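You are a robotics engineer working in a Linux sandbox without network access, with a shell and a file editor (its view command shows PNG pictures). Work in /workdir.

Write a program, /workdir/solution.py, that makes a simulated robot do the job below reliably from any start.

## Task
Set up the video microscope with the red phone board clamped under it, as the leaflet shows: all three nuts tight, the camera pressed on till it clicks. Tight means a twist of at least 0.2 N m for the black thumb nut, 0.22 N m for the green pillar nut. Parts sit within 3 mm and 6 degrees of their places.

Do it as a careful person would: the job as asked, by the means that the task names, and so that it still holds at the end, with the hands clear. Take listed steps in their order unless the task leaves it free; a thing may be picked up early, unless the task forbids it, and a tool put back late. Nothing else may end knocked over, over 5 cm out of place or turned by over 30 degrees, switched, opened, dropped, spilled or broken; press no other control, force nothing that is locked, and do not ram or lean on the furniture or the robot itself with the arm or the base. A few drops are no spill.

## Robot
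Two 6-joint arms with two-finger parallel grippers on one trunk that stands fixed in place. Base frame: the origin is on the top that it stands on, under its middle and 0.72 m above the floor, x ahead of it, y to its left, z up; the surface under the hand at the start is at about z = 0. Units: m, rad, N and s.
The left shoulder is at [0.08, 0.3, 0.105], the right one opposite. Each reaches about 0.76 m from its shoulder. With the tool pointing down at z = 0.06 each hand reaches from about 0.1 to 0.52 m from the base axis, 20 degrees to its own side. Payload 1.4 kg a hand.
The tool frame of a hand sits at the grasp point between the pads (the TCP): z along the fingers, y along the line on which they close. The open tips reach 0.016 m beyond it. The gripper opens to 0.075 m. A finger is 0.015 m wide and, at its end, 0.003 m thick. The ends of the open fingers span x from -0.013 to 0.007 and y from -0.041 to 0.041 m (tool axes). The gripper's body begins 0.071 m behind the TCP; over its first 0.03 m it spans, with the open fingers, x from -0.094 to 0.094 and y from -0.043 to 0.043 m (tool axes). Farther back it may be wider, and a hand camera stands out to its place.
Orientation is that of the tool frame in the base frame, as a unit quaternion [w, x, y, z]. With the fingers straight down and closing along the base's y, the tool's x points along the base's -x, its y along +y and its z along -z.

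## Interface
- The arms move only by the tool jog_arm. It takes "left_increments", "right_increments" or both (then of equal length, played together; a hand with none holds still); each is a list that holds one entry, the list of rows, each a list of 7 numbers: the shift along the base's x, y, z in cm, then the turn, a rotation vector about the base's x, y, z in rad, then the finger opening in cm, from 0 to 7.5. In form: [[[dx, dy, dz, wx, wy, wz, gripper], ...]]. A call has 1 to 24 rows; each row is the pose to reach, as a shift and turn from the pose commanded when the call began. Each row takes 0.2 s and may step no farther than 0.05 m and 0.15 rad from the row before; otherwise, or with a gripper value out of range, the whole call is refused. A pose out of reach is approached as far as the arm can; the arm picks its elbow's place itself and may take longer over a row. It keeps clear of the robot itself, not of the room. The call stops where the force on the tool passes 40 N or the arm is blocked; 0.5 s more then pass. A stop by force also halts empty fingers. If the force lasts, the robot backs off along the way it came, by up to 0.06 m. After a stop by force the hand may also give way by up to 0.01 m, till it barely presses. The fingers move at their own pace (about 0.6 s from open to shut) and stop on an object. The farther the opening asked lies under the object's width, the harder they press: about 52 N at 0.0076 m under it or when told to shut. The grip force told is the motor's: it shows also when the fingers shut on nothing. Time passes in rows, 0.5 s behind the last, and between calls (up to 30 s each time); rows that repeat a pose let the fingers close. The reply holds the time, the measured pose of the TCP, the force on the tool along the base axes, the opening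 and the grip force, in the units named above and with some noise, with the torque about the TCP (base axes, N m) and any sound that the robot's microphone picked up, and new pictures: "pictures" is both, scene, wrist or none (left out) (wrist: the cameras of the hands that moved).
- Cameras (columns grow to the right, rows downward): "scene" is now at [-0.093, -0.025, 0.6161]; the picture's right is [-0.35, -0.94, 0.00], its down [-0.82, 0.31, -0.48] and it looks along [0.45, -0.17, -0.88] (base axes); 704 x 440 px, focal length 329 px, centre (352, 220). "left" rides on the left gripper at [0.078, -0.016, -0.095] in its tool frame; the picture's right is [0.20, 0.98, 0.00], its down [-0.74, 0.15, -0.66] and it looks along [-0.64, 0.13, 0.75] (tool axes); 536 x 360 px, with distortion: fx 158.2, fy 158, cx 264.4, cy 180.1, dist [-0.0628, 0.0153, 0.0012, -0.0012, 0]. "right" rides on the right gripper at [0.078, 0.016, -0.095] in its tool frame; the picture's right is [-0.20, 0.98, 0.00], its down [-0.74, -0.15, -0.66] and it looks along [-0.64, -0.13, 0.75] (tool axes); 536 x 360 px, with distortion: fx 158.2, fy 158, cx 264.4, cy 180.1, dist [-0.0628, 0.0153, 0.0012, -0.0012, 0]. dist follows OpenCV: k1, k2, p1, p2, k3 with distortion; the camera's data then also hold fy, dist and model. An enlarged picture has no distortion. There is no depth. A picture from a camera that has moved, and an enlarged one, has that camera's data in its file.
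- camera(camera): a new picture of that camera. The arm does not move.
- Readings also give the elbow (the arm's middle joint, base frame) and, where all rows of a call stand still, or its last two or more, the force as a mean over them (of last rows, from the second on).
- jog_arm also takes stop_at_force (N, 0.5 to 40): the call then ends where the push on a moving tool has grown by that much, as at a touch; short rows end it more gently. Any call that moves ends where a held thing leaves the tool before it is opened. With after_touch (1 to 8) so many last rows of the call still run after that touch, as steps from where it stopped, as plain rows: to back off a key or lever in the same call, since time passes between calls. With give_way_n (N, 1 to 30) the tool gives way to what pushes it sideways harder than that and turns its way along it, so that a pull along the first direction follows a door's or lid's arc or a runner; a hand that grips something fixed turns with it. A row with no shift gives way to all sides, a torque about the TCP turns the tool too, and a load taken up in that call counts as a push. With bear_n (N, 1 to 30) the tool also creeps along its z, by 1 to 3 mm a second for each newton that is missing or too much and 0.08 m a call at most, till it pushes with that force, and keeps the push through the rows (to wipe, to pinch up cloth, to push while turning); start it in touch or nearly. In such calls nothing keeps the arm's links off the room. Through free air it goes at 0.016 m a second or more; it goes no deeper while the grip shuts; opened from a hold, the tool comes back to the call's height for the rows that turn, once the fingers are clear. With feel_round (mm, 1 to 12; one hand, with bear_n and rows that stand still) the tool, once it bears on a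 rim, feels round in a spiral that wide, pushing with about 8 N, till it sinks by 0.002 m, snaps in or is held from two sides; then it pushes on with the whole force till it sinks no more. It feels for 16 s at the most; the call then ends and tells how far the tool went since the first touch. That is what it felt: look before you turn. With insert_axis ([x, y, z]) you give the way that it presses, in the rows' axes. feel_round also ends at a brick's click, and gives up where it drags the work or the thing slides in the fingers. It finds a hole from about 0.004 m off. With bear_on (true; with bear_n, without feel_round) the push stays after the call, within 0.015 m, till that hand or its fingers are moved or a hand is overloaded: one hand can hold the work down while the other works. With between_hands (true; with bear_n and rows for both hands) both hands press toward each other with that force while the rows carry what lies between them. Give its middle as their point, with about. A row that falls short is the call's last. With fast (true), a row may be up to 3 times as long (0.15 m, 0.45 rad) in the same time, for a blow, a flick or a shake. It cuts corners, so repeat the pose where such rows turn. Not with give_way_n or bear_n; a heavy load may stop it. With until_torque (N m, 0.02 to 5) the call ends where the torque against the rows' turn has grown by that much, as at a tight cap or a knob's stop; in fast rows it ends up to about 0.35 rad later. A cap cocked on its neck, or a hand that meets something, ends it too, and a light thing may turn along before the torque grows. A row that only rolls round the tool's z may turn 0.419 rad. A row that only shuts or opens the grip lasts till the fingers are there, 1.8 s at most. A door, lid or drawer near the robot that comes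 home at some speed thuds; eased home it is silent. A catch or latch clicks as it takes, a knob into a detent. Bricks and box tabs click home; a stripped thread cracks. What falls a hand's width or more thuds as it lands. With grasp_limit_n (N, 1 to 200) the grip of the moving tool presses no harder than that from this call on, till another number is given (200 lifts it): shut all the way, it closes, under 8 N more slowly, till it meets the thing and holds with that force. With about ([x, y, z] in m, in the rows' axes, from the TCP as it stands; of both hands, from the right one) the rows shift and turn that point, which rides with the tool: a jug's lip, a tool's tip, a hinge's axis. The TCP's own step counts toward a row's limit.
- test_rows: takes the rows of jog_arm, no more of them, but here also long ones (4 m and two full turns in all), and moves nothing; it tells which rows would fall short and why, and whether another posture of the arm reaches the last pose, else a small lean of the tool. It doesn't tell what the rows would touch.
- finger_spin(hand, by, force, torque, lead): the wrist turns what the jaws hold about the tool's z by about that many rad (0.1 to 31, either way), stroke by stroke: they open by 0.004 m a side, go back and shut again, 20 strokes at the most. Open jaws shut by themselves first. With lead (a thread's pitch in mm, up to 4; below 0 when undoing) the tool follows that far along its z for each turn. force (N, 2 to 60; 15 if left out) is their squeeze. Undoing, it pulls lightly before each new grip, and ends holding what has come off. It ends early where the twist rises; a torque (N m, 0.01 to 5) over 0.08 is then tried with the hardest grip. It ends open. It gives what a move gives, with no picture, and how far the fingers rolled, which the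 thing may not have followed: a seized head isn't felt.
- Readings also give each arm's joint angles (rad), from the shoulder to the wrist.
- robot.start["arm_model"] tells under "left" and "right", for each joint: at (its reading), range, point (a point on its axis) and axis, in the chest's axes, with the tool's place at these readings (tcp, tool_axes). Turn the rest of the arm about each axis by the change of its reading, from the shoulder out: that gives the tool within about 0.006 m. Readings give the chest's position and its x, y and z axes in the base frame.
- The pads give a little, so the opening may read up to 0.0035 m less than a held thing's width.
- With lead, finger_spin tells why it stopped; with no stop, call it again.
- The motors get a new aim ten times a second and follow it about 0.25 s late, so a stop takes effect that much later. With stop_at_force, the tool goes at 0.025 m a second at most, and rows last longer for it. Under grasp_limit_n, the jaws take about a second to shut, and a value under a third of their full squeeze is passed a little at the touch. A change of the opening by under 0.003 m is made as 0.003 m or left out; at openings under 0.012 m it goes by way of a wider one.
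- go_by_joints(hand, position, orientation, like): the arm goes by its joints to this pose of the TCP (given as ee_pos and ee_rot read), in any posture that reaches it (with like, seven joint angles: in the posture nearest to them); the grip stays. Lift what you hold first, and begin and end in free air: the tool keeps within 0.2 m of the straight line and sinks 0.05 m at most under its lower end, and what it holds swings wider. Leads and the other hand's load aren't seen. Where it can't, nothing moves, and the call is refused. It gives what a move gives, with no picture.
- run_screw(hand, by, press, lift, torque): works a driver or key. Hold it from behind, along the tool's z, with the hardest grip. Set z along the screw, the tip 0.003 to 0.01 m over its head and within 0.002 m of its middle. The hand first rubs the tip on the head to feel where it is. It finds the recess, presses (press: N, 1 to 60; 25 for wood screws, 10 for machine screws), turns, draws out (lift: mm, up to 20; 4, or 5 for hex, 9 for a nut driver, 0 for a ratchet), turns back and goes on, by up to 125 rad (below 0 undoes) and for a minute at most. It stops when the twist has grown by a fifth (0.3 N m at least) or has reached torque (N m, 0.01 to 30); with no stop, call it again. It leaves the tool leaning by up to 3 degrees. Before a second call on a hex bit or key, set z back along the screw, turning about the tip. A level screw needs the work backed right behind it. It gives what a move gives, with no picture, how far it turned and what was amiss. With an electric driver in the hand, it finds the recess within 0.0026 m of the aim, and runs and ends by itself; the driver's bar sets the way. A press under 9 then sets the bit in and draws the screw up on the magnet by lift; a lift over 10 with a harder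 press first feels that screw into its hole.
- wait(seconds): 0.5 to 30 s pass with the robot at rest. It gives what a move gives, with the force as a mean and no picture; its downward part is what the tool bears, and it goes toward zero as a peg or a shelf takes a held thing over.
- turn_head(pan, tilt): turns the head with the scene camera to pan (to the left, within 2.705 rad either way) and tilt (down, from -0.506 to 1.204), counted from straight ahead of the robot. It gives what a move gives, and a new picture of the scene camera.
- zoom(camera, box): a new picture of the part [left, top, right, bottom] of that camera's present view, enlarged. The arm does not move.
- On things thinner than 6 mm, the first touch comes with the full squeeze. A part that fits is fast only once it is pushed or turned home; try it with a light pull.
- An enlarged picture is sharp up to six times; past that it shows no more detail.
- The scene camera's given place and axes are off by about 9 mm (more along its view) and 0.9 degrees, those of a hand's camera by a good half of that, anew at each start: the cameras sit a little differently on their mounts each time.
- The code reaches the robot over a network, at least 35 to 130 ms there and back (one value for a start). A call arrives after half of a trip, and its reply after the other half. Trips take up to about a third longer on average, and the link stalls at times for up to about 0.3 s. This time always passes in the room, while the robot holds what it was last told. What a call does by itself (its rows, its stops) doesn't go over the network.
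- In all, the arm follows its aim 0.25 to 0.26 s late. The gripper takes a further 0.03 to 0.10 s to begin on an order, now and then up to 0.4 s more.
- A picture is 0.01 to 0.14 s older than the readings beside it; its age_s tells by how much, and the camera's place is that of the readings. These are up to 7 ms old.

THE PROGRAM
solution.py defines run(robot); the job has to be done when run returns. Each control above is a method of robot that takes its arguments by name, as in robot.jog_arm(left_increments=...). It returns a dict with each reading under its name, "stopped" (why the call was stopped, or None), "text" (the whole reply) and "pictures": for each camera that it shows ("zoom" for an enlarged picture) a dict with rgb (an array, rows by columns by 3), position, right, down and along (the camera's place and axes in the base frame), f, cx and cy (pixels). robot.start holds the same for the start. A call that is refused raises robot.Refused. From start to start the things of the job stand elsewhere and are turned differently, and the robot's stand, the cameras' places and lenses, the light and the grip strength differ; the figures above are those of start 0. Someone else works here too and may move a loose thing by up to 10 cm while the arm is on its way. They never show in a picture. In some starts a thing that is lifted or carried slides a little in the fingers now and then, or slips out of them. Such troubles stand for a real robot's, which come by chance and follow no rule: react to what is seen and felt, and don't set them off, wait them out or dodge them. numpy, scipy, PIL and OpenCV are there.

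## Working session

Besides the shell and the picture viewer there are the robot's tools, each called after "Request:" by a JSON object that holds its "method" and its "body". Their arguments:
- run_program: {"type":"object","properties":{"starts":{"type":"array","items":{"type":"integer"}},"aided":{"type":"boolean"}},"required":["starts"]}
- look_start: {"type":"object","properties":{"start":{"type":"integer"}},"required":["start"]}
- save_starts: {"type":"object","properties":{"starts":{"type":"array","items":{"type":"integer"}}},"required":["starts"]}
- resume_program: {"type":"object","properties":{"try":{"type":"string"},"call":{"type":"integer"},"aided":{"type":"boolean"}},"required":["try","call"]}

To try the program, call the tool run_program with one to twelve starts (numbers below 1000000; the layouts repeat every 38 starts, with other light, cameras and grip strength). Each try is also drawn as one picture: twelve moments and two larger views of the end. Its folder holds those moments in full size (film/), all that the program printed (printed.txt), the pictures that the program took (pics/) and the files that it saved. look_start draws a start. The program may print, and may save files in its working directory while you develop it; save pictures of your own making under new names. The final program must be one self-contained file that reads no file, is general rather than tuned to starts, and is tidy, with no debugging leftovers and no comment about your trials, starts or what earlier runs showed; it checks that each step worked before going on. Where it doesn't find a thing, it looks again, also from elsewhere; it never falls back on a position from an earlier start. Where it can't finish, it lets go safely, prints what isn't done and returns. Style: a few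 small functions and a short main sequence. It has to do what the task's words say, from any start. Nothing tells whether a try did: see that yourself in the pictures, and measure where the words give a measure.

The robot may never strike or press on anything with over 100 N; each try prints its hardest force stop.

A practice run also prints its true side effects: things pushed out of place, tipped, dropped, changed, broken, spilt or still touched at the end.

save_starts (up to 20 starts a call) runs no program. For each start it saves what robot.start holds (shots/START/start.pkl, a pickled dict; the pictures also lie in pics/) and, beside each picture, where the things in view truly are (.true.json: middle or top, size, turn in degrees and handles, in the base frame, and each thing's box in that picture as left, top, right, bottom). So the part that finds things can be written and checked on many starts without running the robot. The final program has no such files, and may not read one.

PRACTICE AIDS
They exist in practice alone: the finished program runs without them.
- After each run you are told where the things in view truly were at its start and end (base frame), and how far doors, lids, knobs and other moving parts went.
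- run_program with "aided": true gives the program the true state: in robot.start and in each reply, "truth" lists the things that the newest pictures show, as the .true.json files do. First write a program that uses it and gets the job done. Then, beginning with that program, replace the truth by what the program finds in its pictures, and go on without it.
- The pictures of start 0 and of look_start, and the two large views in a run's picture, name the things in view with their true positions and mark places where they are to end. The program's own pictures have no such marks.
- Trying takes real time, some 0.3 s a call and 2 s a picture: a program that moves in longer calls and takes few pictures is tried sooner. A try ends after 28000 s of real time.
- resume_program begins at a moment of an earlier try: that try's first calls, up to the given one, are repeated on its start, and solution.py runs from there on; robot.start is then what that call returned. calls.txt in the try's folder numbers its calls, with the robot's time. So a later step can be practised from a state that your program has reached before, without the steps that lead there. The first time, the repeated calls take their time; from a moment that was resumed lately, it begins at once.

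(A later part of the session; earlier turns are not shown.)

```bash
cd /workdir; cat dev/src/70_plan.py
```

```text
# ---------------------------------------------------------------- choosing a hand and a grasp

TILTS = np.radians([-60, -50, -40, -30, -20, -10, 0, 10, 20, 30, 40, 45, 50, 55, 60, 70])
SIDE_TILTS = np.radians([40, 45, 50, 55, 60, 70, 80, 90, 100, 115, 130, 140])          # for a part that lies on its side
PAD = np.array([(x, 0, z) for x in np.linspace(-7, 7, 8) for z in np.linspace(-8, TIP, 17)])
STANDOFF = 32.0                                   # how far the hand stays back before and after a grasp


@dataclass(frozen=True)
class Pinch:
    """Where a part can be held: between faces that far apart across a level direction, with the tips down to low."""
    width: float
    low: float
    high: float
    across: float = 0.0
    at: tuple = (0.0, 0.0)
    cost: float = 0.0
    squeeze: float = FULL_SQUEEZE

    def tool(self, side, tilt):
        """The tool's pose in the part's frame; its fingers lean by tilt about the line on which they close."""
        R = rz(self.across + side * PI / 2) @ ry(PI - tilt)
        pad = PAD @ R.T
        bottom = pad[:, 2].min()
        middle = pad[pad[:, 2] - bottom < self.high - self.low].mean(0)
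        return pose((self.at[0] - middle[0], self.at[1] - middle[1], self.low - bottom), R)


@dataclass
class Seat:
    """Where a part belongs on a host. It meets its guide entry mm higher, fits it closely from snug mm, and may be let go below let_go mm."""
    host: Thing
    local: np.ndarray
    entry: float
    snug: float
    let_go: float = 0.0
    twist: float = 0.0
    click: bool = False

    @property
    def T(self):
        return self.host.T @ self.local


class Part(Thing):
    def __init__(self, belief, name, shape, symmetry, pinches, seat, rest=0.0):
        super().__init__(belief, name, shape, symmetry, rest)
        self.pinches, self.seat, self.loose = pinches, seat, bool(seat.twist or seat.click)
        self.failed, self.origin, self.in_reach = [], None, False

    @property
    def miss(self):
        """Its offset from its seat."""
        return self.T[:3, 3] - self.seat.T[:3, 3]

    @property
    def near_seat(self):
        return (self.seat.host.seated or self.seat.host.shape is STAND) and norm(self.miss[:2]) < 12 and self.miss[2] > -6 and self.upright

    @property
    def engaged(self):
        """Whether it is well on its guide."""
        return self.near_seat and norm(self.miss[:2]) < 5 and self.miss[2] < self.seat.snug - 3.2

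    @property
    def home(self):
        """Whether it is on its seat; what lies between low guides must not ride on them."""
        miss, rise = gap(self.seat.T, self.T), (self.corners - apply(self.seat.T, self.shape.corners))[:, 2].max()
        return self.found and norm(miss[:3]) < 2.5 and norm(miss[3:]) < 0.08 and (self.seat.snug > 6 or rise < 1.3 + 0.3 * len(self.failed))


@dataclass
class Plan:
    """One move of a part, from where it lies to its seat or to a stopover."""
    part: Part
    arm: Arm
    pinch: Pinch
    grasp: np.ndarray                             # the tool's pose in the part's frame
    cost: float
    skew: float = 0.0                             # by how much the closing fingers have to turn the part
    plumb: tuple = (0, 0, 1)                      # about this axis of its own
    pick_turn: np.ndarray = None                  # which of the part's like sides faces the hand, where it lies
    seat_turn: np.ndarray = None                  # and on its seat
    drop: float = 0.0                             # how far above the seat the hand has to let go
    sweep: float = 0.0                            # how far it can turn a nut clockwise from there
    stopover: np.ndarray = None                   # where on the table the part is to go instead

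    @property
    def approach(self):
        """The tool's pose in the part's frame before the fingers close."""
        pivot = pose((*self.pinch.at, self.grasp[2, 3]))
        return pivot @ pose(R=rot(np.multiply(self.skew, self.plumb))) @ inv(pivot) @ self.grasp

    @property
    def opening(self):
        return min(self.pinch.width + 13 + 50 * abs(self.skew), WIDE_OPEN)

    @property
    def goal(self):
        return self.part.seat.T @ self.seat_turn

    def like(self, other):
        return self.arm is other.arm and self.pinch is other.pinch and norm(gap(self.grasp, other.grasp)[3:]) < 0.2


def backed(T, distance):
    return T @ pose((0, 0, -distance))


def strain(bench, arm, poses, opening, without=()):
    """A cost for taking the tool through these poses; infinite if it can't be done."""
    path = [arm.solve(T) for T in poses]
    if any(q is None for q in path):
        return np.inf
    room = bench.clearance(arm, [ik(arm.hand, lifted(T, 2.0)) if T[2, 3] < 60 else q for T, q in zip(poses, path)], opening, without=without).min()
    leeway, stretch = min(arm.leeway(q) for q in path), min(q[2] for q in path)
    if room < 0.5:
        return np.inf
    return max(0, 1 - room / 6) + max(0, 1 - leeway / 0.15) + max(0, 0.9 - stretch) + 0.2 * abs(path[0][4]) + 0.05 * abs(path[0][5])


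def in_sight(arm, q, points, bodies):
    """Which of the points these bodies do not hide from the hand's camera at those joint angles."""
    eye = (fk(arm.hand, q) @ arm.camera.local)[:3, 3]
    return cast(bodies, eye, unit(points - eye))[0] > np.linalg.norm(points - eye, axis=1) - 1


def hidden(bench, plan, q, T):
    """Whether other things hide most of the part, at that pose, from the hand's camera at those joint angles."""
    return in_sight(plan.arm, q, apply(T, plan.part.shape.sketch), bench.scene(plan.part)).mean() < 0.45


def pick_cost(bench, plan, T, without=()):
    """A cost for taking the part from that pose, or for setting it down there."""
    arm, tool = plan.arm, T @ plan.approach
    cost = strain(bench, arm, [tool, backed(tool, STANDOFF / 2), backed(tool, STANDOFF), lifted(tool, STANDOFF)], plan.opening, without)
    return cost + 2.0 * (cost < np.inf and hidden(bench, plan, ik(arm.hand, backed(tool, STANDOFF)), T))


def seat_cost(bench, plan, T):
    """A cost for setting the part down at T from above, and the height at which it has to be let go."""
    seat, tool, opening = plan.part.seat, lifted(T @ plan.grasp, max(-plan.pinch.low, 0)), plan.pinch.width + 8
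    hover = [plan.arm.eased(lifted(tool, height), T[:3, 3] + UP * height) for height in (seat.entry + 6, seat.entry + 14)]
    entering = strain(bench, plan.arm, [lifted(tool, seat.snug + 4), *hover], opening, [plan.part])
    for drop in np.arange(0, seat.let_go + 0.1, 12) if entering < np.inf else ():
        low = lifted(tool, drop)
        cost = strain(bench, plan.arm, [low, backed(low, STANDOFF), lifted(tool, (drop + seat.entry) / 2)], opening, [plan.part])
        if cost < np.inf:
            return max(entering, cost) + 0.012 * drop, drop
    return np.inf, 0.0


def cheapest(plans):
    return sorted((plan for plan in plans if plan.cost < np.inf), key=lambda plan: plan.cost)


def grasps(bench, part, tilts=TILTS):
    """Ways to hold the part; upright ones are liked better, and those that went wrong before less."""
    plans = [Plan(part, arm, pinch, pinch.tool(side, tilt), pinch.cost + (0.5 * tilt if tilt > 0 else -2 * tilt))
             for arm, pinch, side, tilt in product(bench.arms, part.pinches, (1, -1)[:1 + part.symmetry % 2], tilts)]
    return cheapest(replace(plan, cost=plan.cost + 0.6 * sum(map(plan.like, part.failed))) for plan in plans)


def seatings(bench, part):
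    """All ways to hold the part that let a hand set it on its seat."""
    plans = grasps(bench, part)
    for plan in plans:
        costs, drops = np.array([seat_cost(bench, plan, part.seat.T @ turn) for turn in part.turns()]).T
        best, cost = costs.argmin(), costs.min()
        if part.seat.twist:
            cost, best, steps = min((costs[np.arange(k - n, k + 1)].mean() + 4 / n, k, n) for k in range(ROUND) for n in range(2, 9))
            plan.sweep = steps * 2 * PI / ROUND
        plan.seat_turn, plan.drop = part.turns()[best], drops[best]
        plan.cost += cost
    return cheapest(plans)


def picks(bench, plans, count=1, without=()):
    """The best few of these plans for their part as it lies."""
    best = []
    for plan in plans:
        if len(best) == count and plan.cost > best[-1].cost:
            break
        part, ways = plan.part, []
        turns = part.turns()
        if not part.upright and part.symmetry == 4:
            turns += [pose((0, 0, part.shape.hi[2]), rx(PI)) @ turn for turn in turns]
        for skew in (0, 0.25, -0.25, 0.45, -0.45)[:1 if part.symmetry == ROUND and part.upright else 3 if part.rest else 5]:
            if not ways:
                skewed = [replace(plan, skew=skew, plumb=(part.T @ turn)[2, :3], pick_turn=turn, cost=plan.cost + 6 * abs(skew)) for turn in turns]
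                ways = cheapest(replace(way, cost=way.cost + pick_cost(bench, way, part.T @ way.pick_turn, without)) for way in skewed)
        best = cheapest(best + ways[:1])[:count]
    return best


@contextmanager
def foreseen(bench, part):
    """The bench as it will be when the part's turn has come."""
    earlier = {other: (other.parent, other.local, other.found) for other in bench.parts[:bench.parts.index(part)] if not other.seated}
    for other in earlier:
        other.parent, other.local, other.found = other.seat.host, other.seat.local, True
    yield
    for other, state in earlier.items():
        other.parent, other.local, other.found = state


def free_spots(bench, part, lie=np.eye(4)):
    """Poses for the part, lying so, on open table, the handiest first."""
    grid = np.stack(np.meshgrid(np.arange(0, 640, 10), np.arange(-600, 600, 10), 10.0, indexing='ij'), -1).reshape(-1, 3)
    fixed = bench.scene(part) + [(FOOT_ZONE, arm.foot) for arm in bench.arms] + [MAST]
    room = np.min([bench.clutter.distance(grid)] + [shape.distance(apply(inv(T), grid)) for shape, T in fixed], 0).reshape(64, 120)
    places, spots = grid[(np.abs(grid[:, 0] - 320) < 200) & (np.abs(grid[:, 1]) < 480)] * (1, 1, 0), []
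    for turn in np.arange(0, 2 * PI / (part.symmetry if lie[2, 2] > 0.7 else 1) - 0.01, PI / 6):
        T = pose(R=rz(turn)) @ pose(-apply(lie, part.shape.middle) * (1, 1, 0)) @ lie
        cells = np.round((places[:, None] + apply(T, part.shape.sketch) - grid[0]) / 10).astype(int)
        least = room[cells[..., 0], cells[..., 1]].min(1)
        merit = np.where(least > 17, np.minimum(least, 50) - 0.06 * np.linalg.norm(places - (280, 0, 0), axis=1), -np.inf)
        for _ in range(16):
            best = merit.argmax()
            spots.append((merit[best], pose(places[best]) @ T))
            merit[np.linalg.norm(places - places[best], axis=1) < 70] = -np.inf
    return [T for merit, T in sorted(spots, key=lambda spot: -spot[0]) if merit > -np.inf]


def setting_down(bench, plans, T):
    """The best of these plans for setting their part down at T."""
    part = plans[0].part
    ways = [replace(plan, skew=0, seat_turn=turn) for plan in plans for turn in part.turns()[::max(part.symmetry // 8, 1)]]
    cost, k = min((way.cost + pick_cost(bench, way, T @ way.seat_turn, [part]), k) for k, way in enumerate(ways))
    return replace(ways[k], cost=cost, skew=plans[k * len(plans) // len(ways)].skew, stopover=T)


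def first_holds(bench, part):
    """Each hand's best few ways to take the part as it lies."""
    holds = grasps(bench, part, TILTS if part.upright else SIDE_TILTS)
    return cheapest(way for arm in bench.arms for way in picks(bench, [plan for plan in holds if plan.arm is arm], 6))


def best_stopover(bench, firsts, spots, onward, most=np.inf):
    """One of the first plans, made to end at the spot from which the onward plans cost least, and less than most."""
    part, best = firsts[0].part, None
    with foreseen(bench, part):
        costs = [min(setting_down(bench, onward, T).cost if onward else 9, 9) + k / len(spots) / 2 for k, T in enumerate(spots)]
    for k in np.argsort(costs):
        if costs[k] < most and norm(gap(part.T, spots[k]) * (1, 1, 1, 100, 100, 100 / part.symmetry)) > 40:
            first = setting_down(bench, firsts, spots[k])
            if costs[k] + first.cost / 3 < most:
                most, best = costs[k] + first.cost / 3, first
    return best


def stopover(bench, part, most=np.inf):
    """A plan to stand the part in a place from which it can be seated for less than most, or else in any handy place.

    A part on its side that no hand can stand up is first laid down turned another way.
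    """
    firsts = first_holds(bench, part)
    if not firsts:
        return None
    with foreseen(bench, part):
        plans = seatings(bench, part)
    onward = [plan for arm in bench.arms for plan in [p for p in plans if p.arm is arm][:4]]
    best = best_stopover(bench, firsts, free_spots(bench, part), onward, most)
    if best or part.upright or most < np.inf:
        return best
    return best_stopover(bench, firsts, free_spots(bench, part, part.lies()[-1]), grasps(bench, part, SIDE_TILTS[1:4:2]), 9)


def hindrances(bench, part):
    """The fewest loose parts that have to go before a hand can get at this one."""
    others = [other for other in bench.parts if other.found and not other.seated and other is not part and other.shape is not BOARD]
    others = sorted((other for other in others if norm(other.middle - part.middle) < 300), key=lambda other: -other.shape.radius)
    for other in list(others):
        if picks(bench, grasps(bench, part), without=[o for o in others if o is not other]):
            others.remove(other)
    return others if picks(bench, grasps(bench, part), without=others) else []


def way_out(bench, part, depth=2):
    """A plan to move the part aside or, if it is hemmed in, one that is in its way."""
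    plan = None if part.shape is BOARD else stopover(bench, part)
    for other in hindrances(bench, part) if depth and not plan else ():
        plan = plan or way_out(bench, other, depth - 1)
    return plan


def shut_in(bench, part):
    """Whether the part will be much harder to get at when its turn has come than it is now."""
    now = picks(bench, grasps(bench, part))
    with foreseen(bench, part):
        then = picks(bench, grasps(bench, part))
    return bool(now) and (not then or then[0].cost > now[0].cost + 0.6)


def choose(bench, part):
    """The next move toward getting the part onto its seat."""
    for later in bench.parts[bench.parts.index(part) + 1:] if part.shape is BRACKET else ():
        if later.found and not later.in_reach:
            later.in_reach = True
            if shut_in(bench, later) and (plan := stopover(bench, later)):
                return plan
    plans = seatings(bench, part)
    if not plans:
        raise Hopeless(f'no hand can reach the place of the {part.name}')
    if part.loose and part.engaged:
        return replace(plans[0], pick_turn=pose(R=rz(yaw_of(plans[0].goal) - yaw_of(part.T))))
    for direct in picks(bench, plans, without=[part.seat.host] * (part.shape is BOARD)):
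        awkward = direct.cost > plans[0].cost + 1.6 and part.shape is not BOARD
        return awkward and stopover(bench, part, direct.cost - 1.0) or direct
    if plan := way_out(bench, part):
        return plan
    raise Hopeless(f'no hand can take the {part.name} as it lies')


def add_kit(bench):
    """Enters the parts, in the order of the leaflet."""
    def part(name, shape, symmetry, pinches, host, place, entry, snug=None, turn=0.0, rest=0.0, **fastening):
        seat = Seat(host, pose(place, rz(turn)), entry, snug or entry, **fastening)
        return bench.add(Part(bench.belief, name, shape, symmetry, pinches, seat, rest))

    def on_pillar(name, shape, symmetry, pinches, z):
        return part(name, shape, symmetry, pinches, stand, (PILLAR_X, 0, z), PILLAR_TOP - z, 173 - z, let_go=max(155 - z, 0))

    def by_ring(width, high):
        return [Pinch(width, 2, high, across, (-PILLAR_X, 0), 1.2) for across in np.radians([45, 67, 90, 113, 135])]

    stand = bench.stand
    cradle = part('teal cradle', CRADLE, 2, [Pinch(56, 0.6, 5, squeeze=9)], stand, (0, 0, 16.5), 4.5)
    part('red phone board', BOARD, 1, [Pinch(40, -1.5, 1.7)], cradle, (0, 0, 5), 2, rest=8)
    sides = ('left', STUD_Y, 0), ('right', -STUD_Y, PI)
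    for side, y, turn in sides:
        part(f'{side} gold clamp', CLAMP, 1, [Pinch(20, 1, 8), Pinch(49, 2, 8, PI / 2, (0, -0.5), 0.3)], stand, (0, y, 22.6), STUD_TOP - 22.6, turn=turn)
    for side, y, _ in sides:
        part(f'{side} thumb nut', THUMB_NUT, ROUND, [Pinch(26.2, 5, 15)], stand, (0, y, 30.6), 13, twist=0.2)
    on_pillar('long spacer', LONG_SPACER, 4, [Pinch(30, 37, 55), Pinch(30, 10, 55)], 16)
    on_pillar('ring lamp', LAMP, 1, [Pinch(30, 4, 22, PI / 2), *by_ring(58, 16)], 71)
    on_pillar('orange spacer', SHORT_SPACER, 4, [Pinch(30, 3, 20)], 93)
    focus = on_pillar('focus arm', FOCUS_ARM, 1, [Pinch(30, 22, 40, PI / 2, (3, 0)), *by_ring(52, 18)], 113)
    bracket = on_pillar('monitor bracket', BRACKET, 1, [Pinch(30, 2, 24), *[Pinch(20.8, 2, 24, 0, (0, -y), y / 120) for y in (45, 85)]], 153)
    part('washer', WASHER, ROUND, [Pinch(32, 0.4, 5)], stand, (PILLAR_X, 0, 177), PILLAR_TOP - 177)
    part('green nut', PILLAR_NUT, ROUND, [Pinch(34.2, 5, 15)], stand, (PILLAR_X, 0, 182), 13, twist=0.22)
    lens = part('zoom lens', LENS, ROUND, [Pinch(44, 44, 66)], focus, (-PILLAR_X, 0, -17), 35)
    part('blue camera', CAMERA, ROUND, [Pinch(44, 8, 36)], lens, (0, 0, 75.5), 10.5, click=True)
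    part('monitor', MONITOR, 1, [Pinch(14, low, 78, 0, (0, y), 0.004 * abs(y)) for low in (55, 24) for y in (0, 35, -35)],
         bracket, (0, -84.3, 6.5), 17.5, rest=4, let_go=8)
```

```bash
cd /workdir; cat dev/src/85_skills.py dev/src/90_main.py
```

```text
# ---------------------------------------------------------------- picking and placing

THREAD = 6.5                                      # how high over its seat a nut meets the thread
NUDGED, FALLEN = spread((12, 12, 0.3), (0.003, 0.003, 0.2)), spread((8, 8, 4), (0.1, 0.1, 0.2))


def in_hand(part, slide, across=0.4):
    """The doubt about a held part that may have slid that far between the fingers, mostly downward."""
    carry, down = lever(part.local[:3, 3]), np.r_[part.parent.T[2, :3] * (slide, 0, slide), 0, 0, 0]
    return carry @ (spread((across * slide, 0.1, across * slide), (0.004, 0.025 * slide, 0.004)) + np.outer(down, down)) @ carry.T


def over(part, goal, height):
    """The tool's pose that holds the part that high over its goal."""
    T = lifted(goal, height)
    return part.parent.eased(T @ inv(part.local), T[:3, 3]) if height > part.seat.snug + 4 else T @ inv(part.local)


def look_at_held(bench, part):
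    """Looks how the part hangs in the fingers."""
    bench.look(part.parent.camera, [part], {part: in_hand(part, 8.0, 0.6)})


def take_hold(plan):
    """Shuts the fingers on the part. That centres it between them, and squares it up unless it jams on its edges."""
    part, arm = plan.part, plan.arm
    arm.grip(0, plan.pinch.squeeze)
    excess = arm.width + 1.5 - plan.pinch.width
    if not -3.5 < excess < 3.5 + 22 * abs(plan.skew):
        raise Trouble(f'the fingers did not shut on the {part.name}')
    x, _, z, _, pitch, _ = gap(pose(), inv(part.T @ plan.approach) @ arm.T)
    part.put(arm, arm.T @ inv((plan.approach if excess > 5 else plan.grasp) @ pose((x, 0, z), ry(pitch))), spread(0, 0))
    part.loosen(in_hand(part, 0.5, 1.2 + 15 * abs(plan.skew)) + spread(0, 0.1 * abs(plan.skew)))
    arm.held, arm.held_width, arm.clicked = part, arm.width, False


def make_sure(bench, plan):
    """Looks from the hand, or else from the head, whether the part still lies where the plan has it."""
    part, arm = plan.part, plan.arm
    part.loosen(spread((1, 1, 0), (0, 0, 0.02)))
    slack = {part: FALLEN if part.dropped else NUDGED}
    if hidden(bench, plan, arm.q, part.T):
        bench.look(bench.head, [part], slack)
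    else:
        part.found = bool(bench.look(arm.camera, [part], {**slack, arm: SWAY}))
    if not part.found or norm(gap(part.origin @ plan.grasp, part.T @ plan.grasp)[:3]) > 12:
        raise Trouble(f'the {part.name} is not where it was')


def fetch(bench, plan):
    """Goes to the part, makes sure of it from close by, if need be over what is in the way, and takes hold of it."""
    part, arm = plan.part, plan.arm
    part.local = part.local @ plan.pick_turn
    part.origin = part.T
    before = backed(part.T @ plan.approach, STANDOFF)
    higher = (arm.solve(lifted(before, rise)) for rise in range(20, 140, 20) if hidden(bench, plan, ik(arm.hand, before), part.T))
    for q in islice((q for q in higher if q is not None and not hidden(bench, plan, q, part.T) and bench.clearance(arm, [q], plan.opening)[0] > 5), 1):
        bench.travel(arm, q, plan.opening)
        make_sure(bench, plan)
    bench.travel(arm, ik(arm.hand, before), plan.opening)
    for distance in (14, 0):
        make_sure(bench, plan)
        if arm.settle(backed(part.T @ plan.approach, distance), np.array([1.5, 1.5, 0.8]) + distance) > 5 + distance:
            arm.line(backed(arm.T, STANDOFF - distance), 8.0)
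            part.found = False
            raise Trouble(f'something is in the way at the {part.name}')
    part.origin = part.T
    take_hold(plan)


def lift(bench, plan):
    """Raises the held part clear of the table, or of its guide, and looks how it hangs."""
    part, arm = plan.part, plan.arm
    rise = part.seat.entry + 14 - part.miss[2] if part.near_seat else STANDOFF + part.origin[2, 3] - part.T[2, 3]
    while rise > 0 and arm.solve(lifted(arm.aimed, rise)) is None:
        rise -= 2
    arm.line(lifted(arm.aimed, max(rise, 0)), 8.0)
    part.loosen(in_hand(part, 0.6))
    look_at_held(bench, part)
    bench.look(bench.head, [part], {arm: SWAY})


def attend(bench, plan):
    """Takes the idle hand to where its camera sees the held part and its seat from another side than the working one."""
    part, arm, idle = plan.part, plan.arm, plan.arm.other
    spot, work = part.seat.T[:3, 3] + UP * part.seat.entry, [plan.goal @ pose(R=rz(-k * plan.sweep / 3)) @ plan.grasp for k in range(4)]
    beside = [arm.q, *(ik(arm.hand, backed(lifted(T, plan.drop), back)) for T in work[:4 if plan.sweep else 1] for back in (0, STANDOFF))]
    side = unit((arm.camera.T[:3, 3] - spot)[:2])
    points = np.r_[apply(lifted(plan.goal, part.seat.entry + 6), part.shape.sketch), apply(plan.goal, part.shape.sketch)]
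    bodies = bench.scene(part) + arm.bodies(arm.q)

    def cost(way):
        return abs(norm(way) - 240) / 200 + 2 * abs(unit(way)[2] - 0.5) + abs(unit(way[:2]) @ side) / 2

    choices = outlooks(bench, idle, spot, cost, [q for q in beside if q is not None])
    shown = [in_sight(idle, q, points, bodies + idle.bodies(q)[:1]).mean() - k / 200 for k, q in enumerate(choices)]
    try:
        if choices:
            bench.swing(idle, choices[np.argmax(shown)])
    except Trouble:
        bench.park(idle)


def watch(bench, plan):
    """Looks at the held part and what it is to go on, from both hands and from the head."""
    part, arm, stand = plan.part, plan.arm, bench.stand
    stand.loosen(spread((0.1, 0.1, 0), (0, 0, 0.001)))
    seen = bench.look(arm.other.camera, [stand], {stand: NUDGED / 4, arm.other: SWAY}) + bench.look(bench.head, [stand], {stand: NUDGED / 4})
    if not (seen or bench.look(arm.camera, [stand])):
        stand.found = False
        raise Trouble('the stand is not where it was')
    spot = part.seat.T[:3, 3] + UP * part.seat.entry
    marks = [t for t in bench.things if t is stand or t.seated and t.shape.distance(apply(inv(t.T), spot[None]))[0] < 45]
    near = np.r_[part.corners, spot + np.array([(x, y, -min(spot[2] - 10, 45)) for x in (-20, 20) for y in (-20, 20)])]
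    part.loosen(in_hand(part, 0.5))
    look_at_held(bench, part)
    for camera in (arm.camera, arm.other.camera, bench.head):
        bench.look(camera, [*marks, part], {arm: SWAY}, near)


def allow_for_slide(bench, plan):
    """Makes sure that the hand has room at the seat with the part as it now hangs."""
    actual = replace(plan, grasp=inv(plan.part.local))
    if norm(gap(plan.grasp, actual.grasp) * (1, 1, 1, 50, 50, 50)) > 6:
        cost, plan.drop = seat_cost(bench, actual, plan.goal)
        if cost == np.inf:
            raise Trouble(f'the {plan.part.name} has slid too far in the fingers')


def carry(bench, plan):
    """Brings the held part close over its seat."""
    part, arm, entry = plan.part, plan.arm, plan.part.seat.entry
    allow_for_slide(bench, plan)
    stops = [ik(arm.hand, over(part, plan.goal, entry + rise)) for rise in (26, 20, 14, 8)]
    stops = [q for q in stops if q is not None and arm.nimble(q)]
    if not stops:
        raise Trouble(f'the {part.name} cannot be held over its place')
    bench.travel(arm, stops[0])
    attend(bench, plan)
    watch(bench, plan)
    allow_for_slide(bench, plan)
    arm.settle(over(part, plan.goal, entry + 6), 1.5)
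    watch(bench, plan)


def wiggle(bench, plan, T, size, depth, hopping=False):
    """Rubs the held part round about the tool pose T, pressing lightly so that it drops into its guide, and lets it sink."""
    arm, axis, path = plan.arm, pose(apply(T, plan.part.local[:3, 3])), []
    way, twist = bench.chance.uniform(0, 2 * PI), (0.015 if size > 2 else 0.04) * (plan.part.symmetry < ROUND)
    for k in range(18):
        reach = size * math.sin(1.26 * k) * (not hopping)
        shift = pose(reach * rz(way + 0.29 * k)[:, 0] - 1.5 * UP, rz(twist * math.sin(0.9 * k)))
        hop = hopping * size / 400 * bench.chance.choice((-1, 1), 6) * bench.chance.uniform(0.6, 1.3, 6)
        path.append(arm.pushing(axis @ shift @ inv(axis) @ T, axis[:3, 3], 0.7) + hop)
    arm.send(arm.along(T, 2.5) + path + arm.along(lifted(T, -depth), 1.6, start=lifted(T, -3)))


def resting_height(plan):
    """How high over its seat the part is when the hand can take it no lower."""
    part, seat = plan.part, plan.part.seat
    tips = apply(inv(part.local), fingers(round(plan.arm.width)).corners)[:, 2].min()
    return THREAD if seat.twist else 3.0 if seat.click else max(plan.drop, -tips)


def beside_stud(plan, attempt):
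    """Feels whether a nut that has gone down hangs free instead of resting on its thread."""
    part, arm = plan.part, plan.arm
    arm.line(lifted(arm.T, -part.miss[2] - 2.5), 2.0)
    free = part.miss[2] < 2.3 - attempt / 3
    arm.relax()
    if free:
        arm.loosen(SWAY)
    return free


def enter(bench, plan):
    """Gets the part into its guide. Where it catches, it is raised and tried again close by."""
    part, arm, level = plan.part, plan.arm, plan.part.seat.snug
    for attempt in range(20):
        goal = pose(0.6 * math.sqrt(attempt) * rz(2.4 * attempt)[:, 0]) @ plan.goal
        arm.glide(over(part, goal, level + 4))
        end = min(resting_height(plan), level)
        wiggle(bench, plan, over(part, goal, level), 4.0, min(7, level - end + 4), (attempt + (part.symmetry == ROUND)) % 2)
        down = part.miss[2] < max(level - 3.2, end + 1.5 + attempt / 20)
        if down and not (part.seat.twist and beside_stud(plan, attempt)):
            return
        arm.line(lifted(arm.T, level + 6 - part.miss[2]), 4.0)
        if part.seat.twist and part.miss[2] < level - 1.5:
            return arm.relax()
        if down or attempt % 3 == 1:
            watch(bench, plan)
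    raise Trouble(f'the {part.name} does not go onto its guide')


def lay(bench, plan):
    """Holds a part that is too thin to feel its pocket just over it, and shifts it till it is seen to be in line."""
    part, arm = plan.part, plan.arm
    for attempt in range(5):
        arm.settle(over(part, plan.goal, max(resting_height(plan), 1.5) + 1.0), np.array([0.4, 0.4, 0.9]))
        watch(bench, plan)
        if np.abs(part.corners - apply(plan.goal, part.shape.corners))[:, :2].max() < 0.55 + attempt / 10:
            return


def slide(bench, plan):
    """Follows the guide down. Where the part sticks, it is rocked and held more loosely."""
    part, arm, stuck = plan.part, plan.arm, 0
    while (way := part.miss[2] - resting_height(plan)) > 1.8 and stuck < 4:
        before = part.miss[2]
        arm.line(lifted(arm.T, -min(way + 3, 10)), 2.0)
        if before - part.miss[2] < min(way - 1.8, 4):
            stuck += 1
            if part.seat.let_go and part.symmetry > 1:
                arm.grip(0, 4)
            wiggle(bench, plan, arm.T, 1.0, 4)
    if way > max(part.seat.let_go - plan.drop, 4) or norm(part.miss[:2]) > 6:
        raise Trouble(f'the {part.name} does not go down')
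    plan.drop = max(part.miss[2], 0) * bool(part.seat.let_go)


def screw_down(plan):
    """Turns a nut clockwise, stroke by stroke, till three strokes running have ended against its twist."""
    part, arm, goal, tight = plan.part, plan.arm, plan.goal, 0
    shares = np.linspace(0, 1, int(plan.sweep / 0.13) + 2)
    arc = [ik(arm.hand, lifted(goal, 0.5 - 2 * share) @ pose(R=rz(-plan.sweep * share)) @ plan.grasp) for share in shares]
    for _ in range(int(2.5 * THREAD * 2 * PI / plan.sweep)):
        arm.opening = plan.pinch.width + 9
        reached = np.argmin([norm(q - arm.q) for q in arc])
        arm.send([arm.target, *joint_steps(arm.hand, arm.q, arc[reached], 10.0, 0.1)[1:-1], *arc[reached::-1]])
        arm.opening = 0
        try:
            arm.send([arm.target, *arc[1:]], until_torque=part.seat.twist + 0.1)
            tight = 0
        except Stopped as stop:
            tight = tight + 1 if 'torque' in str(stop) else 0
        part.put(arm, lifted(goal, THREAD / 2), spread(1.0, 0.01))
        if tight == 3:
            part.loose = False
            return
    raise Trouble(f'the {part.name} does not come tight')


def press_on(plan):
    """Pushes the part straight down, harder and harder, till it clicks."""
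    part, arm = plan.part, plan.arm
    for force in range(4, 39, 2):
        T = over(part, plan.goal, part.miss[2])
        arm.send(joint_steps(arm.hand, arm.target, arm.pushing(T, part.middle, force), 8.0, 0.05)[1:])
        if arm.clicked:
            return
    raise Trouble(f'the {part.name} does not click')


def let_go(plan, host):
    """Opens the fingers and draws them back."""
    part, arm = plan.part, plan.arm
    arm.relax()
    arm.held = None
    part.attach(host)
    part.loose &= not (part.seat.click and arm.clicked)
    arm.grip(plan.pinch.width + 8)
    arm.line(backed(arm.aimed, STANDOFF), 8.0)


def touchdown(bench, plan):
    """The tool's pose at which the part as it now hangs meets the table at its stopover, level if that can be done."""
    part, goal = plan.part, plan.stopover @ plan.seat_turn
    level = pick_cost(bench, replace(plan, grasp=inv(part.local), skew=0), goal, [part]) < np.inf
    tool = goal @ (inv(part.local) if level else plan.grasp)
    return lifted(tool, apply(goal, part.shape.corners)[:, 2].min() - apply(tool @ part.local, part.shape.corners)[:, 2].min())


def set_down(bench, plan):
    """Carries the held part to its stopover and leaves it there."""
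    part, arm = plan.part, plan.arm
    bench.travel(arm, ik(arm.hand, lifted(touchdown(bench, plan), STANDOFF)))
    look_at_held(bench, part)
    tool = touchdown(bench, plan)
    arm.settle(lifted(tool, 6), 2.5)
    arm.line(lifted(tool, -4), 2.0)
    let_go(plan, None)
    part.put(None, levelled(part.T, plan.stopover @ plan.seat_turn), spread((2, 2, 0.1), (0.001, 0.001, 0.04)))
    part.rest = part.T[2, 3] * part.upright


def vantages(bench, arm, point):
    """Leaves the hand where it is, then takes it out of the way, then to other places from which it sees the point."""
    yield
    bench.park(arm)
    yield
    for q in outlooks(bench, arm, point)[:9:4]:
        bench.travel(arm, q)
        yield


def check(bench, plan):
    """Looks whether the part sits on its seat, from elsewhere too if it does not show at once or seems to be off."""
    part, seat, arm, doubts = plan.part, plan.part.seat, plan.arm, 0
    slack = {part: spread((2, 2, 1 + max(plan.drop / 2, min(seat.entry, 25) / 3)), 0.05)}
    for _ in vantages(bench, arm, apply(seat.T, part.shape.middle)):
        part.put(seat.host, seat.T, spread((0.7, 0.7, 1.2), 0.02))
        part.found = any([part in bench.look(camera, [seat.host, part], slack) for camera in (arm.camera, arm.other.camera, bench.head)])
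        doubts += part.found and not part.home
        if part.home or doubts == 2:
            break
    if not part.found:
        part.lose()
    part.loose |= bool(seat.twist) and not part.home
    part.seated = part.home and not part.loose


def tamp(bench, plan):
    """Drags a flat part that rides on its guides into them with the shut fingertips, by the end that is farther out."""
    part, arm, ends = plan.part, plan.arm, np.array([(0, 45, 0), (0, -45, 0)])
    for _ in range(3):
        miss = norm(gap(part.seat.T, part.T) * (1.2, 1.2, 0.5, 30, 30, 50))
        if not part.found or miss > 12 or part.seated and miss < 1.3:
            return
        ways = (apply(part.seat.T, ends) - apply(part.T, ends)) * (1, 1, 0)
        shares = dots(ways, ways) / np.sum(ways ** 2)
        way = shares @ ways
        touch = pose(0.6 * shares @ ends) @ plan.seat_turn @ lifted(plan.grasp, plan.pinch.high + 0.6 - plan.pinch.low)
        bench.travel(arm, ik(arm.hand, backed(part.T @ touch, STANDOFF)), 0.0)
        bench.look(arm.camera, [bench.stand, part], {arm: SWAY})
        arm.settle(lifted(part.T @ touch, 4), 1.5)
        arm.line(lifted(part.T @ touch, -3), 2.0)
        arm.line(pose(way + 8 * unit(way) - UP) @ arm.aimed, 0.8)
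        arm.line(lifted(arm.T, 6), 2.0)
        arm.line(backed(arm.aimed, STANDOFF), 8.0)
        check(bench, plan)


# ---------------------------------------------------------------- the job

def deliver(bench, plan):
    """Brings the held part to its seat, fastens it and lets go."""
    part = plan.part
    if not (part.loose and part.engaged):
        lift(bench, plan)
        carry(bench, plan)
        if part.shape is BOARD:
            lay(bench, plan)
        else:
            enter(bench, plan)
            slide(bench, plan)
    if part.seat.twist:
        screw_down(plan)
    if part.seat.click:
        press_on(plan)
    let_go(plan, part.seat.host)
    check(bench, plan)
    if part.shape in (CRADLE, BOARD):
        tamp(bench, plan)
    if not part.seated:
        raise Trouble(f'the {part.name} does not sit right')


def advance(bench, part):
    """Takes the part to its seat or, if it lies badly for that, it or another to a handier place."""
    for thing in (bench.stand, *bench.parts):
        if not thing.found and (thing.mapped or thing in (bench.stand, part) or part.shape is BRACKET):
            find_again(bench, thing)
    bench.plan = plan = choose(bench, part)
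    fetch(bench, plan)
    if plan.stopover is None:
        deliver(bench, plan)
    else:
        lift(bench, plan)
        set_down(bench, plan)


def withdraw(bench, arm):
    """Raises an empty hand over the loose things, as far as there is room."""
    path, room = [], min(bench.clearance(arm, [arm.q], arm.width)[0], 10) - 1
    for rise in np.arange(10, 125 - arm.T[2, 3], 10):
        q = arm.solve(lifted(arm.aimed, rise))
        if q is None or bench.clearance(arm, [q], arm.width)[0] < room:
            break
        path.append(q)
    arm.send(path)


def recover(bench, plan):
    """Frees the hand after something went wrong."""
    part, arm = plan.part, plan.arm
    if arm.held and part.engaged and plan.stopover is None:
        plan.drop = max(part.miss[2], 0)
        let_go(plan, part.seat.host)
        check(bench, plan)
    elif arm.held:
        lift(bench, plan)
        spots = [part.origin] if part.shape is BOARD else free_spots(bench, part)
        set_down(bench, min((setting_down(bench, [plan], T) for T in spots), key=lambda way: way.cost))
    else:
        if arm.width < plan.pinch.width + 6:
            arm.grip(plan.opening)
        if part.near_seat and plan.stopover is None:
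            check(bench, plan)
        elif not part.found:
            withdraw(bench, arm)


def install(bench, part):
    """Brings one part to its seat, beginning anew whenever something goes wrong."""
    unfinished = None
    for _ in range(14):
        try:
            if unfinished:
                recover(bench, unfinished)
            bench.plan = unfinished = None
            if not part.seated:
                advance(bench, part)
        except Trouble as trouble:
            print(f'{trouble}; trying again')
            unfinished = bench.plan
            if unfinished:
                unfinished.part.failed.append(unfinished)
        if part.seated and not unfinished:
            return
    raise Hopeless(f'the {part.name} could not be put in its place')


def finish(bench):
    """Lays down what is still held and takes both hands clear."""
    for arm in bench.arms:
        try:
            if arm.held:
                recover(bench, bench.plan)
            bench.park(arm)
        except Trouble as trouble:
            print(f'The {arm.hand} hand is not clear: {trouble}')


def run(robot):
    bench = Bench(robot)
    add_kit(bench)
    try:
        for arm in bench.arms:
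            rise(arm)
        survey_table(bench)
        if not bench.stand.found:
            find_again(bench, bench.stand)
        calibrate(bench)
        for part in bench.parts:
            install(bench, part)
    except (Trouble, Hopeless) as trouble:
        print(f'Stopped: {trouble}. Not in place:', ', '.join(part.name for part in bench.parts if not part.seated))
    finish(bench)
```

```bash
cd /workdir; cat dev/exp/main1.py; python3 dev/sum.py 042 | cut -c1-800
```

```text
def off(plan):
    part=plan.part; return fmt(min((gap(g,part.T) for g in (plan.goal,part.seat.T)),key=lambda e:norm(e[3:])))
def _trace(name,method):
    f=globals()[name]
    def g(*a,**k):
        plan=next(x for x in a if isinstance(x,Plan)); arm=plan.arm; _s=getattr(arm,method); n=D.calls
        def send(*b,**kk):
            try: _s(*b,**kk)
            finally:
                if name!='screw_down' or arm.opening==0: L(f'    {name}: off',off(plan),'aim',gap(arm.T,arm.aimed)[:3].round(1),'F',arm.force,'T',arm.torque if name!='slide' else '',f'w {arm.width:.1f}')
        setattr(arm,method,send)
        try: r=f(*a,**k); L('  ',name.upper(),D.calls-n,f'drop {plan.drop:.0f}'); return r
        finally: delattr(arm,method)
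    globals()[name]=g
_trace('slide','line'); _trace('screw_down','send'); _trace('press_on','send')
_wiggle=wiggle
def wiggle(bench,plan,T,size,depth,hopping=False):
    _wiggle(bench,plan,T,size,depth,hopping); L('WIGGLE' if size==4 else 'TAMP' if size>4 else 'ROCK',key_of(plan.part),'hop' if hopping else 'ros',off(plan),f'level {plan.part.seat.snug:.1f} rest {resting_height(plan):.1f} F',plan.arm.force)
_lay=lay; OFFSET=0
def lay(bench,plan):
    n=D.calls; _lay(bench,plan); L('LAID',D.calls-n,off(plan))
    if OFFSET and getattr(D,'laid',0)<3:
        D.laid=getattr(D,'laid',0)+1; e=np.random.default_rng().normal(0,OFFSET,3); plan.arm.glide(over(plan.part,moved(plan.goal,np.array([e[0],e[1],0,0,0,e[2]/70])),3)); L('FORCED',e)
_beside=beside_stud
def beside_stud(plan,k):
    _r=plan.arm.relax
    def relax(): L('FELT',off(plan),'F',plan.arm.force); _r()
    plan.arm.relax=relax
    try: return _beside(plan,k)
    finally: del plan.arm.relax
_choose=choose
def choose(bench,part):
    t=time.process_time(); plan=_choose(bench,part); part=plan.part; L('=====',part.name,plan_str(part,plan),'' if plan.stopover is None else f'STOPOVER {plan.stopover[:2,3]}','from',part.T[:3,3].round(),f'cpu {time.process_time()-t:.0f}'); return plan
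_lift=lift
def lift(bench,plan): _lift(bench,plan); L('in hand',fmt(gap(inv(plan.grasp),plan.part.local)))
_find_again=find_again
def find_again(bench,thing):
    L('SEARCH',thing.name); n=len(VIEWS); _find_again(bench,thing); L('FOUND',thing.name,thing.T[:3,3].round(),f'up {thing.T[2,2]:.2f}','views',len(VIEWS)-n)
def truth_of(bench,part,cam):
    return [t for t in (bench.robot.camera(camera=cam).get('truth',[]) if TRUE else []) if TRUTH.get(t['name'],[0])[0]==key_of(part) and norm(1000*np.array(t['centre'])[:2]-part.middle[:2])<25]
_check=check
def check(bench,plan):
    part=plan.part; _check(bench,plan); L('RESULT',part.name,part.seated,off(plan),*[f"TRUE {(1000*np.array(t['foot_top_z'])).round()}" for t in truth_of(bench,part,plan.arm.hand)])
def print(*a):
    L('TROUBLE',*a,'in',[f.name for f in traceback.extract_tb(sys.exc_info()[2]) if f.name not in ('g','install','advance')]); D.troubles+=1
    if D.troubles>TROUBLES: raise RuntimeError('too many troubles')
DROP=[]; _send=Arm.send
def send(s,path,**k):
    p=s.held
    if p and key_of(p) in DROP and sys._getframe(1).f_code.co_name=='swing':
        DROP.remove(key_of(p)); n=min(int(np.random.default_rng().uniform(3,16)),len(path))
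        _send(s,path[:n]); L('TROUBLE forced drop',p.T[:3,3].round()); s.opening=s.width+7; _send(s,[path[n-1]]*2); s.opening=0; return _send(s,[path[n-1]]*5)
    return _send(s,path,**k)
Arm.send=send
_attend=attend
def attend(bench,plan):
    _attend(bench,plan); w=plan.arm.other.camera.T[:3,3]-plan.part.seat.T[:3,3]-UP*plan.part.seat.entry; L('attend',f'{norm(w):.0f} mm {math.degrees(math.asin(unit(w)[2])):.0f} deg')
D.troubles=0; TRUE=True; TROUBLES=12; TODO=range(16)
def run(robot):
    robot=Spy(robot)
    try:
        if BLOB: bench,stand,parts=restore(robot,BLOB); D.calls=CALL; D.bench=bench
        else:
            D.bench=bench=Bench(robot); add_kit(bench); parts=bench.parts; stand=bench.stand
            for a in bench.arms: rise(a)
            survey_table(bench); L('MISSING',[t.name for t in bench.things if not t.found])
            if not stand.found: find_again(bench,stand)
            calibrate(bench); L('STAND',stand.T[:2,3].round(),round(math.degrees(yaw_of(stand.T))))
        for k,part in enumerate(parts):
            if part.seated or k not in TODO: continue
            save(str(k),(bench,stand,parts))
            try:
                install(bench,part)
                for _ in range(3*(OFFSET>0 and k==1)): part.seated=False; part.failed=[]; install(bench,part)
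            except Hopeless as t:
                L('TROUBLE',t)
                if k in (0,6,7,8,9,10) or any(a.held for a in bench.arms): raise
                L('SKIP',part.name)
        save('end',(bench,stand,parts)); finish(bench)
        L('DONE',f'cpu {time.process_time():.0f}',time.strftime('%H:%M:%S'))
    except Exception: L('FAILED',traceback.format_exc()); sys.stdout.write(traceback.format_exc()[-150:])
042_start5 MISSING ['focus arm', 'monitor bracket'] STAND [ 181. -173.] 2 
  cradl@55 r0t0 BAD (-2.9 1.9 4.3) TRUE [16. 31.] BAD (-0.7 0.2 -0.3) TRUE [16. 30.] ok 
  board@123 r0t0 !131 the fingers did not shut on the red phone board in [fetch, take_hold] 
  board@132 l0t20 !138 the red phone board is not where it was in [fetch, make_sure] 
  board@138 r0t20 far#127r(0.1 1.1 -1.1 ) BAD (0.1 -0.1 2.0) TRUE [21. 27.] ok 
  board@208 l0t20 !216 a pose was out of reach in [fetch, settle, settle, glide, send, send] ok 
  board@219 l0t20 !225 a pose was out of reach in [fetch, settle, settle, glide, send, send] ok 
  board@228 l0t20 !234 a pose was out of reach in [fetch, settle, settle, glide, send, send] ok DONE cpu 109 12:17:32 384s
042_start8 MISSING ['right gold clamp', 'washer'] STAND [277. -80.] 1  |cradl r0t10  |board l0t20 
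  board@129 l0t10 !139 the fingers did not shut on the red phone board in [fetch, take_hold] ok 
  board@143 r0t0 !154 the fingers did not shut on the red phone board in [fetch, take_hold] BAD (0.5 3.5 1.5) TRUE [20. 24.] 
  board@161 l0t10 !170 the fingers did not shut on the red phone board in [fetch, take_hold] BAD (0.9 2.8 1.8) TRUE [20. 24.] 
  board@177 r0t20 !183 the fingers did not shut on the red phone board in [fetch, take_hold] BAD (0.2 3.4 1.5) TRUE [20. 24.] 
  board@189 l0t30 !198 the fingers did not shut on the red phone board in [fetch, take_hold] BAD (0.3 2.9 1.5) TRUE [20. 24.] 
  board@205 r0t0 !211 the fingers did not shut on the red phone board in [fetch, take_hold] BAD (1.1 3.1 1.7) TRUE [20. 24.] 
  board@218 l0t60 !222 the red phone board is not where it was in [fetch, make_sure] BAD (1.1 3.1 1.7) TRUE [20. 24.] 
  board@228 l0t10 !237 the fingers did not shut on the red phone board in [fetch, take_hold] BAD (0.3 3.2 1.4) TRUE [20. 24.] 
  board@244 r0t60 !246 the red phone board is not where it was in [fetch, make_sure] BAD (0.3 3.2 1.5) TRUE [20. 24.] 
  board@251 r0t20 !257 the fingers did not shut on the red phone board in [fetch, take_hold] BAD (0.4 3.6 1.4) TRUE [20. 24.] 
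  board@263 l0t30 !272 the fingers did not shut on the red phone board in [fetch, take_hold] FAILED RuntimeError: too many troubles
042_start11 MISSING ['right thumb nut'] STAND [275.  14.] 0 
  cradl@54 l0t-10 BAD (0.8 -1.7 1.5) TRUE [16. 27.] ok 
  board@101 l0t0 far#69s(3.5 9.6 0.0 ) far#71l(0.4 -2.7 -2.8 ) BAD (-0.7 -0.5 1.1) TRUE [21. 26.] ok 
  board@168 r0t0 !178 the fingers did not shut on the red phone board in [fetch, take_hold] BAD (-2.0 0.6 1.3) TRUE [21. 24.] 
  board@185 l0t0 BAD (3.3 -2.4 2.1) TRUE [21. 29.] BAD (2.6 -2.5 2.3) TRUE [21. 29.] BAD (2.4 -2.4 2.4) TRUE [21. 29.] BAD (2.4 -2.4 2.5) TRUE [21. 29.] !312 the red phone board does not sit right in [deliver] BAD (2.4 -2.4 2.5) TRUE [21. 29.] 
  board@316 r0t20 BAD (1.3 0.8 1.0) TRUE [21. 26.] BAD (0.3 0.6 1.5) TRUE [21. 26.] BAD (0.3 0.3 1.4) TRUE [21. 26.] BAD (0.3 0.2 1.3) TRUE [21. 26.] !427 the red phone board does not sit right in [deliver] BAD (0.3 0.2 1.4) TRUE [21. 26.] 
  board@431 l0t20 BAD (-1.3 -0.2 2.5) TRUE [21. 25.] ok 
  board@495 r0t0 !503 the fingers did not shut on the red phone board in [fetch, take_hold] ok 
  board@507 r0t0 !513 the fingers did not shut on the red phone board in [fetch, take_hold] ok (-1.8 -0.0 1.2) DONE cpu 154 12:24:13 766s
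042_start14 MISSING ['monitor'] STAND [275. -85.] 0 
  cradl@54 r0t0 BAD (-1.9 0.1 1.5) TRUE [16. 27.] BAD (-0.1 -0.4 0.3) TRUE [16. 27.] ok 
  board@122 l0t10 BAD (1.6 -2.7 2.1) TRUE [21. 29.] BAD (1.4 -0.5 1.6) TRUE [21. 28.] BAD (0.9 -0.2 1.8) TRUE [21. 26.] BAD (0.8 -0.2 1.7) TRUE [21. 26.] !216 the red phone board does not sit right in [deliver] BAD (0.8 -0.2 1.7) TRUE [21. 26.] 
  board@220 r0t0 !229 the fingers did not shut on the red phone board in [fetch, take_hold] ok 
  board@236 r0t0 BAD (1.5 0.6 1.9) TRUE [21. 26.] BAD (2.0 0.4 1.3) TRUE [21. 26.] BAD (1.6 0.4 1.7) TRUE [21. 26.] BAD (1.5 0.4 1.7) TRUE [21. 26.] !356 the red phone board does not sit right in [deliver] BAD (1.6 0.4 1.7) TRUE [21. 26.] 
  board@360 l0t10 !369 the fingers did not shut on the red phone board in [fetch, take_hold] ok 
  board@373 l0t10 BAD (3.3 -0.4 1.8) TRUE [21. 28.] BAD (2.6 -0.1 2.1) TRUE [21. 26.] BAD (2.5 -0.1 1.9) TRUE [21. 26.] BAD (2.4 -0.1 1.9) TRUE [21. 26.] !482 the red phone board does not sit right in [deliver] BAD (2.4 -0.1 1.9) TRUE [21. 26.] 
  board@486 r0t0 !493 the fingers did not shut on the red phone board in [fetch, take_hold] ok 
  board@497 r0t10 !503 the fingers did not shut on the red phone board in [fetch, take_hold] ok DONE cpu 138 12:23:31 778s
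```

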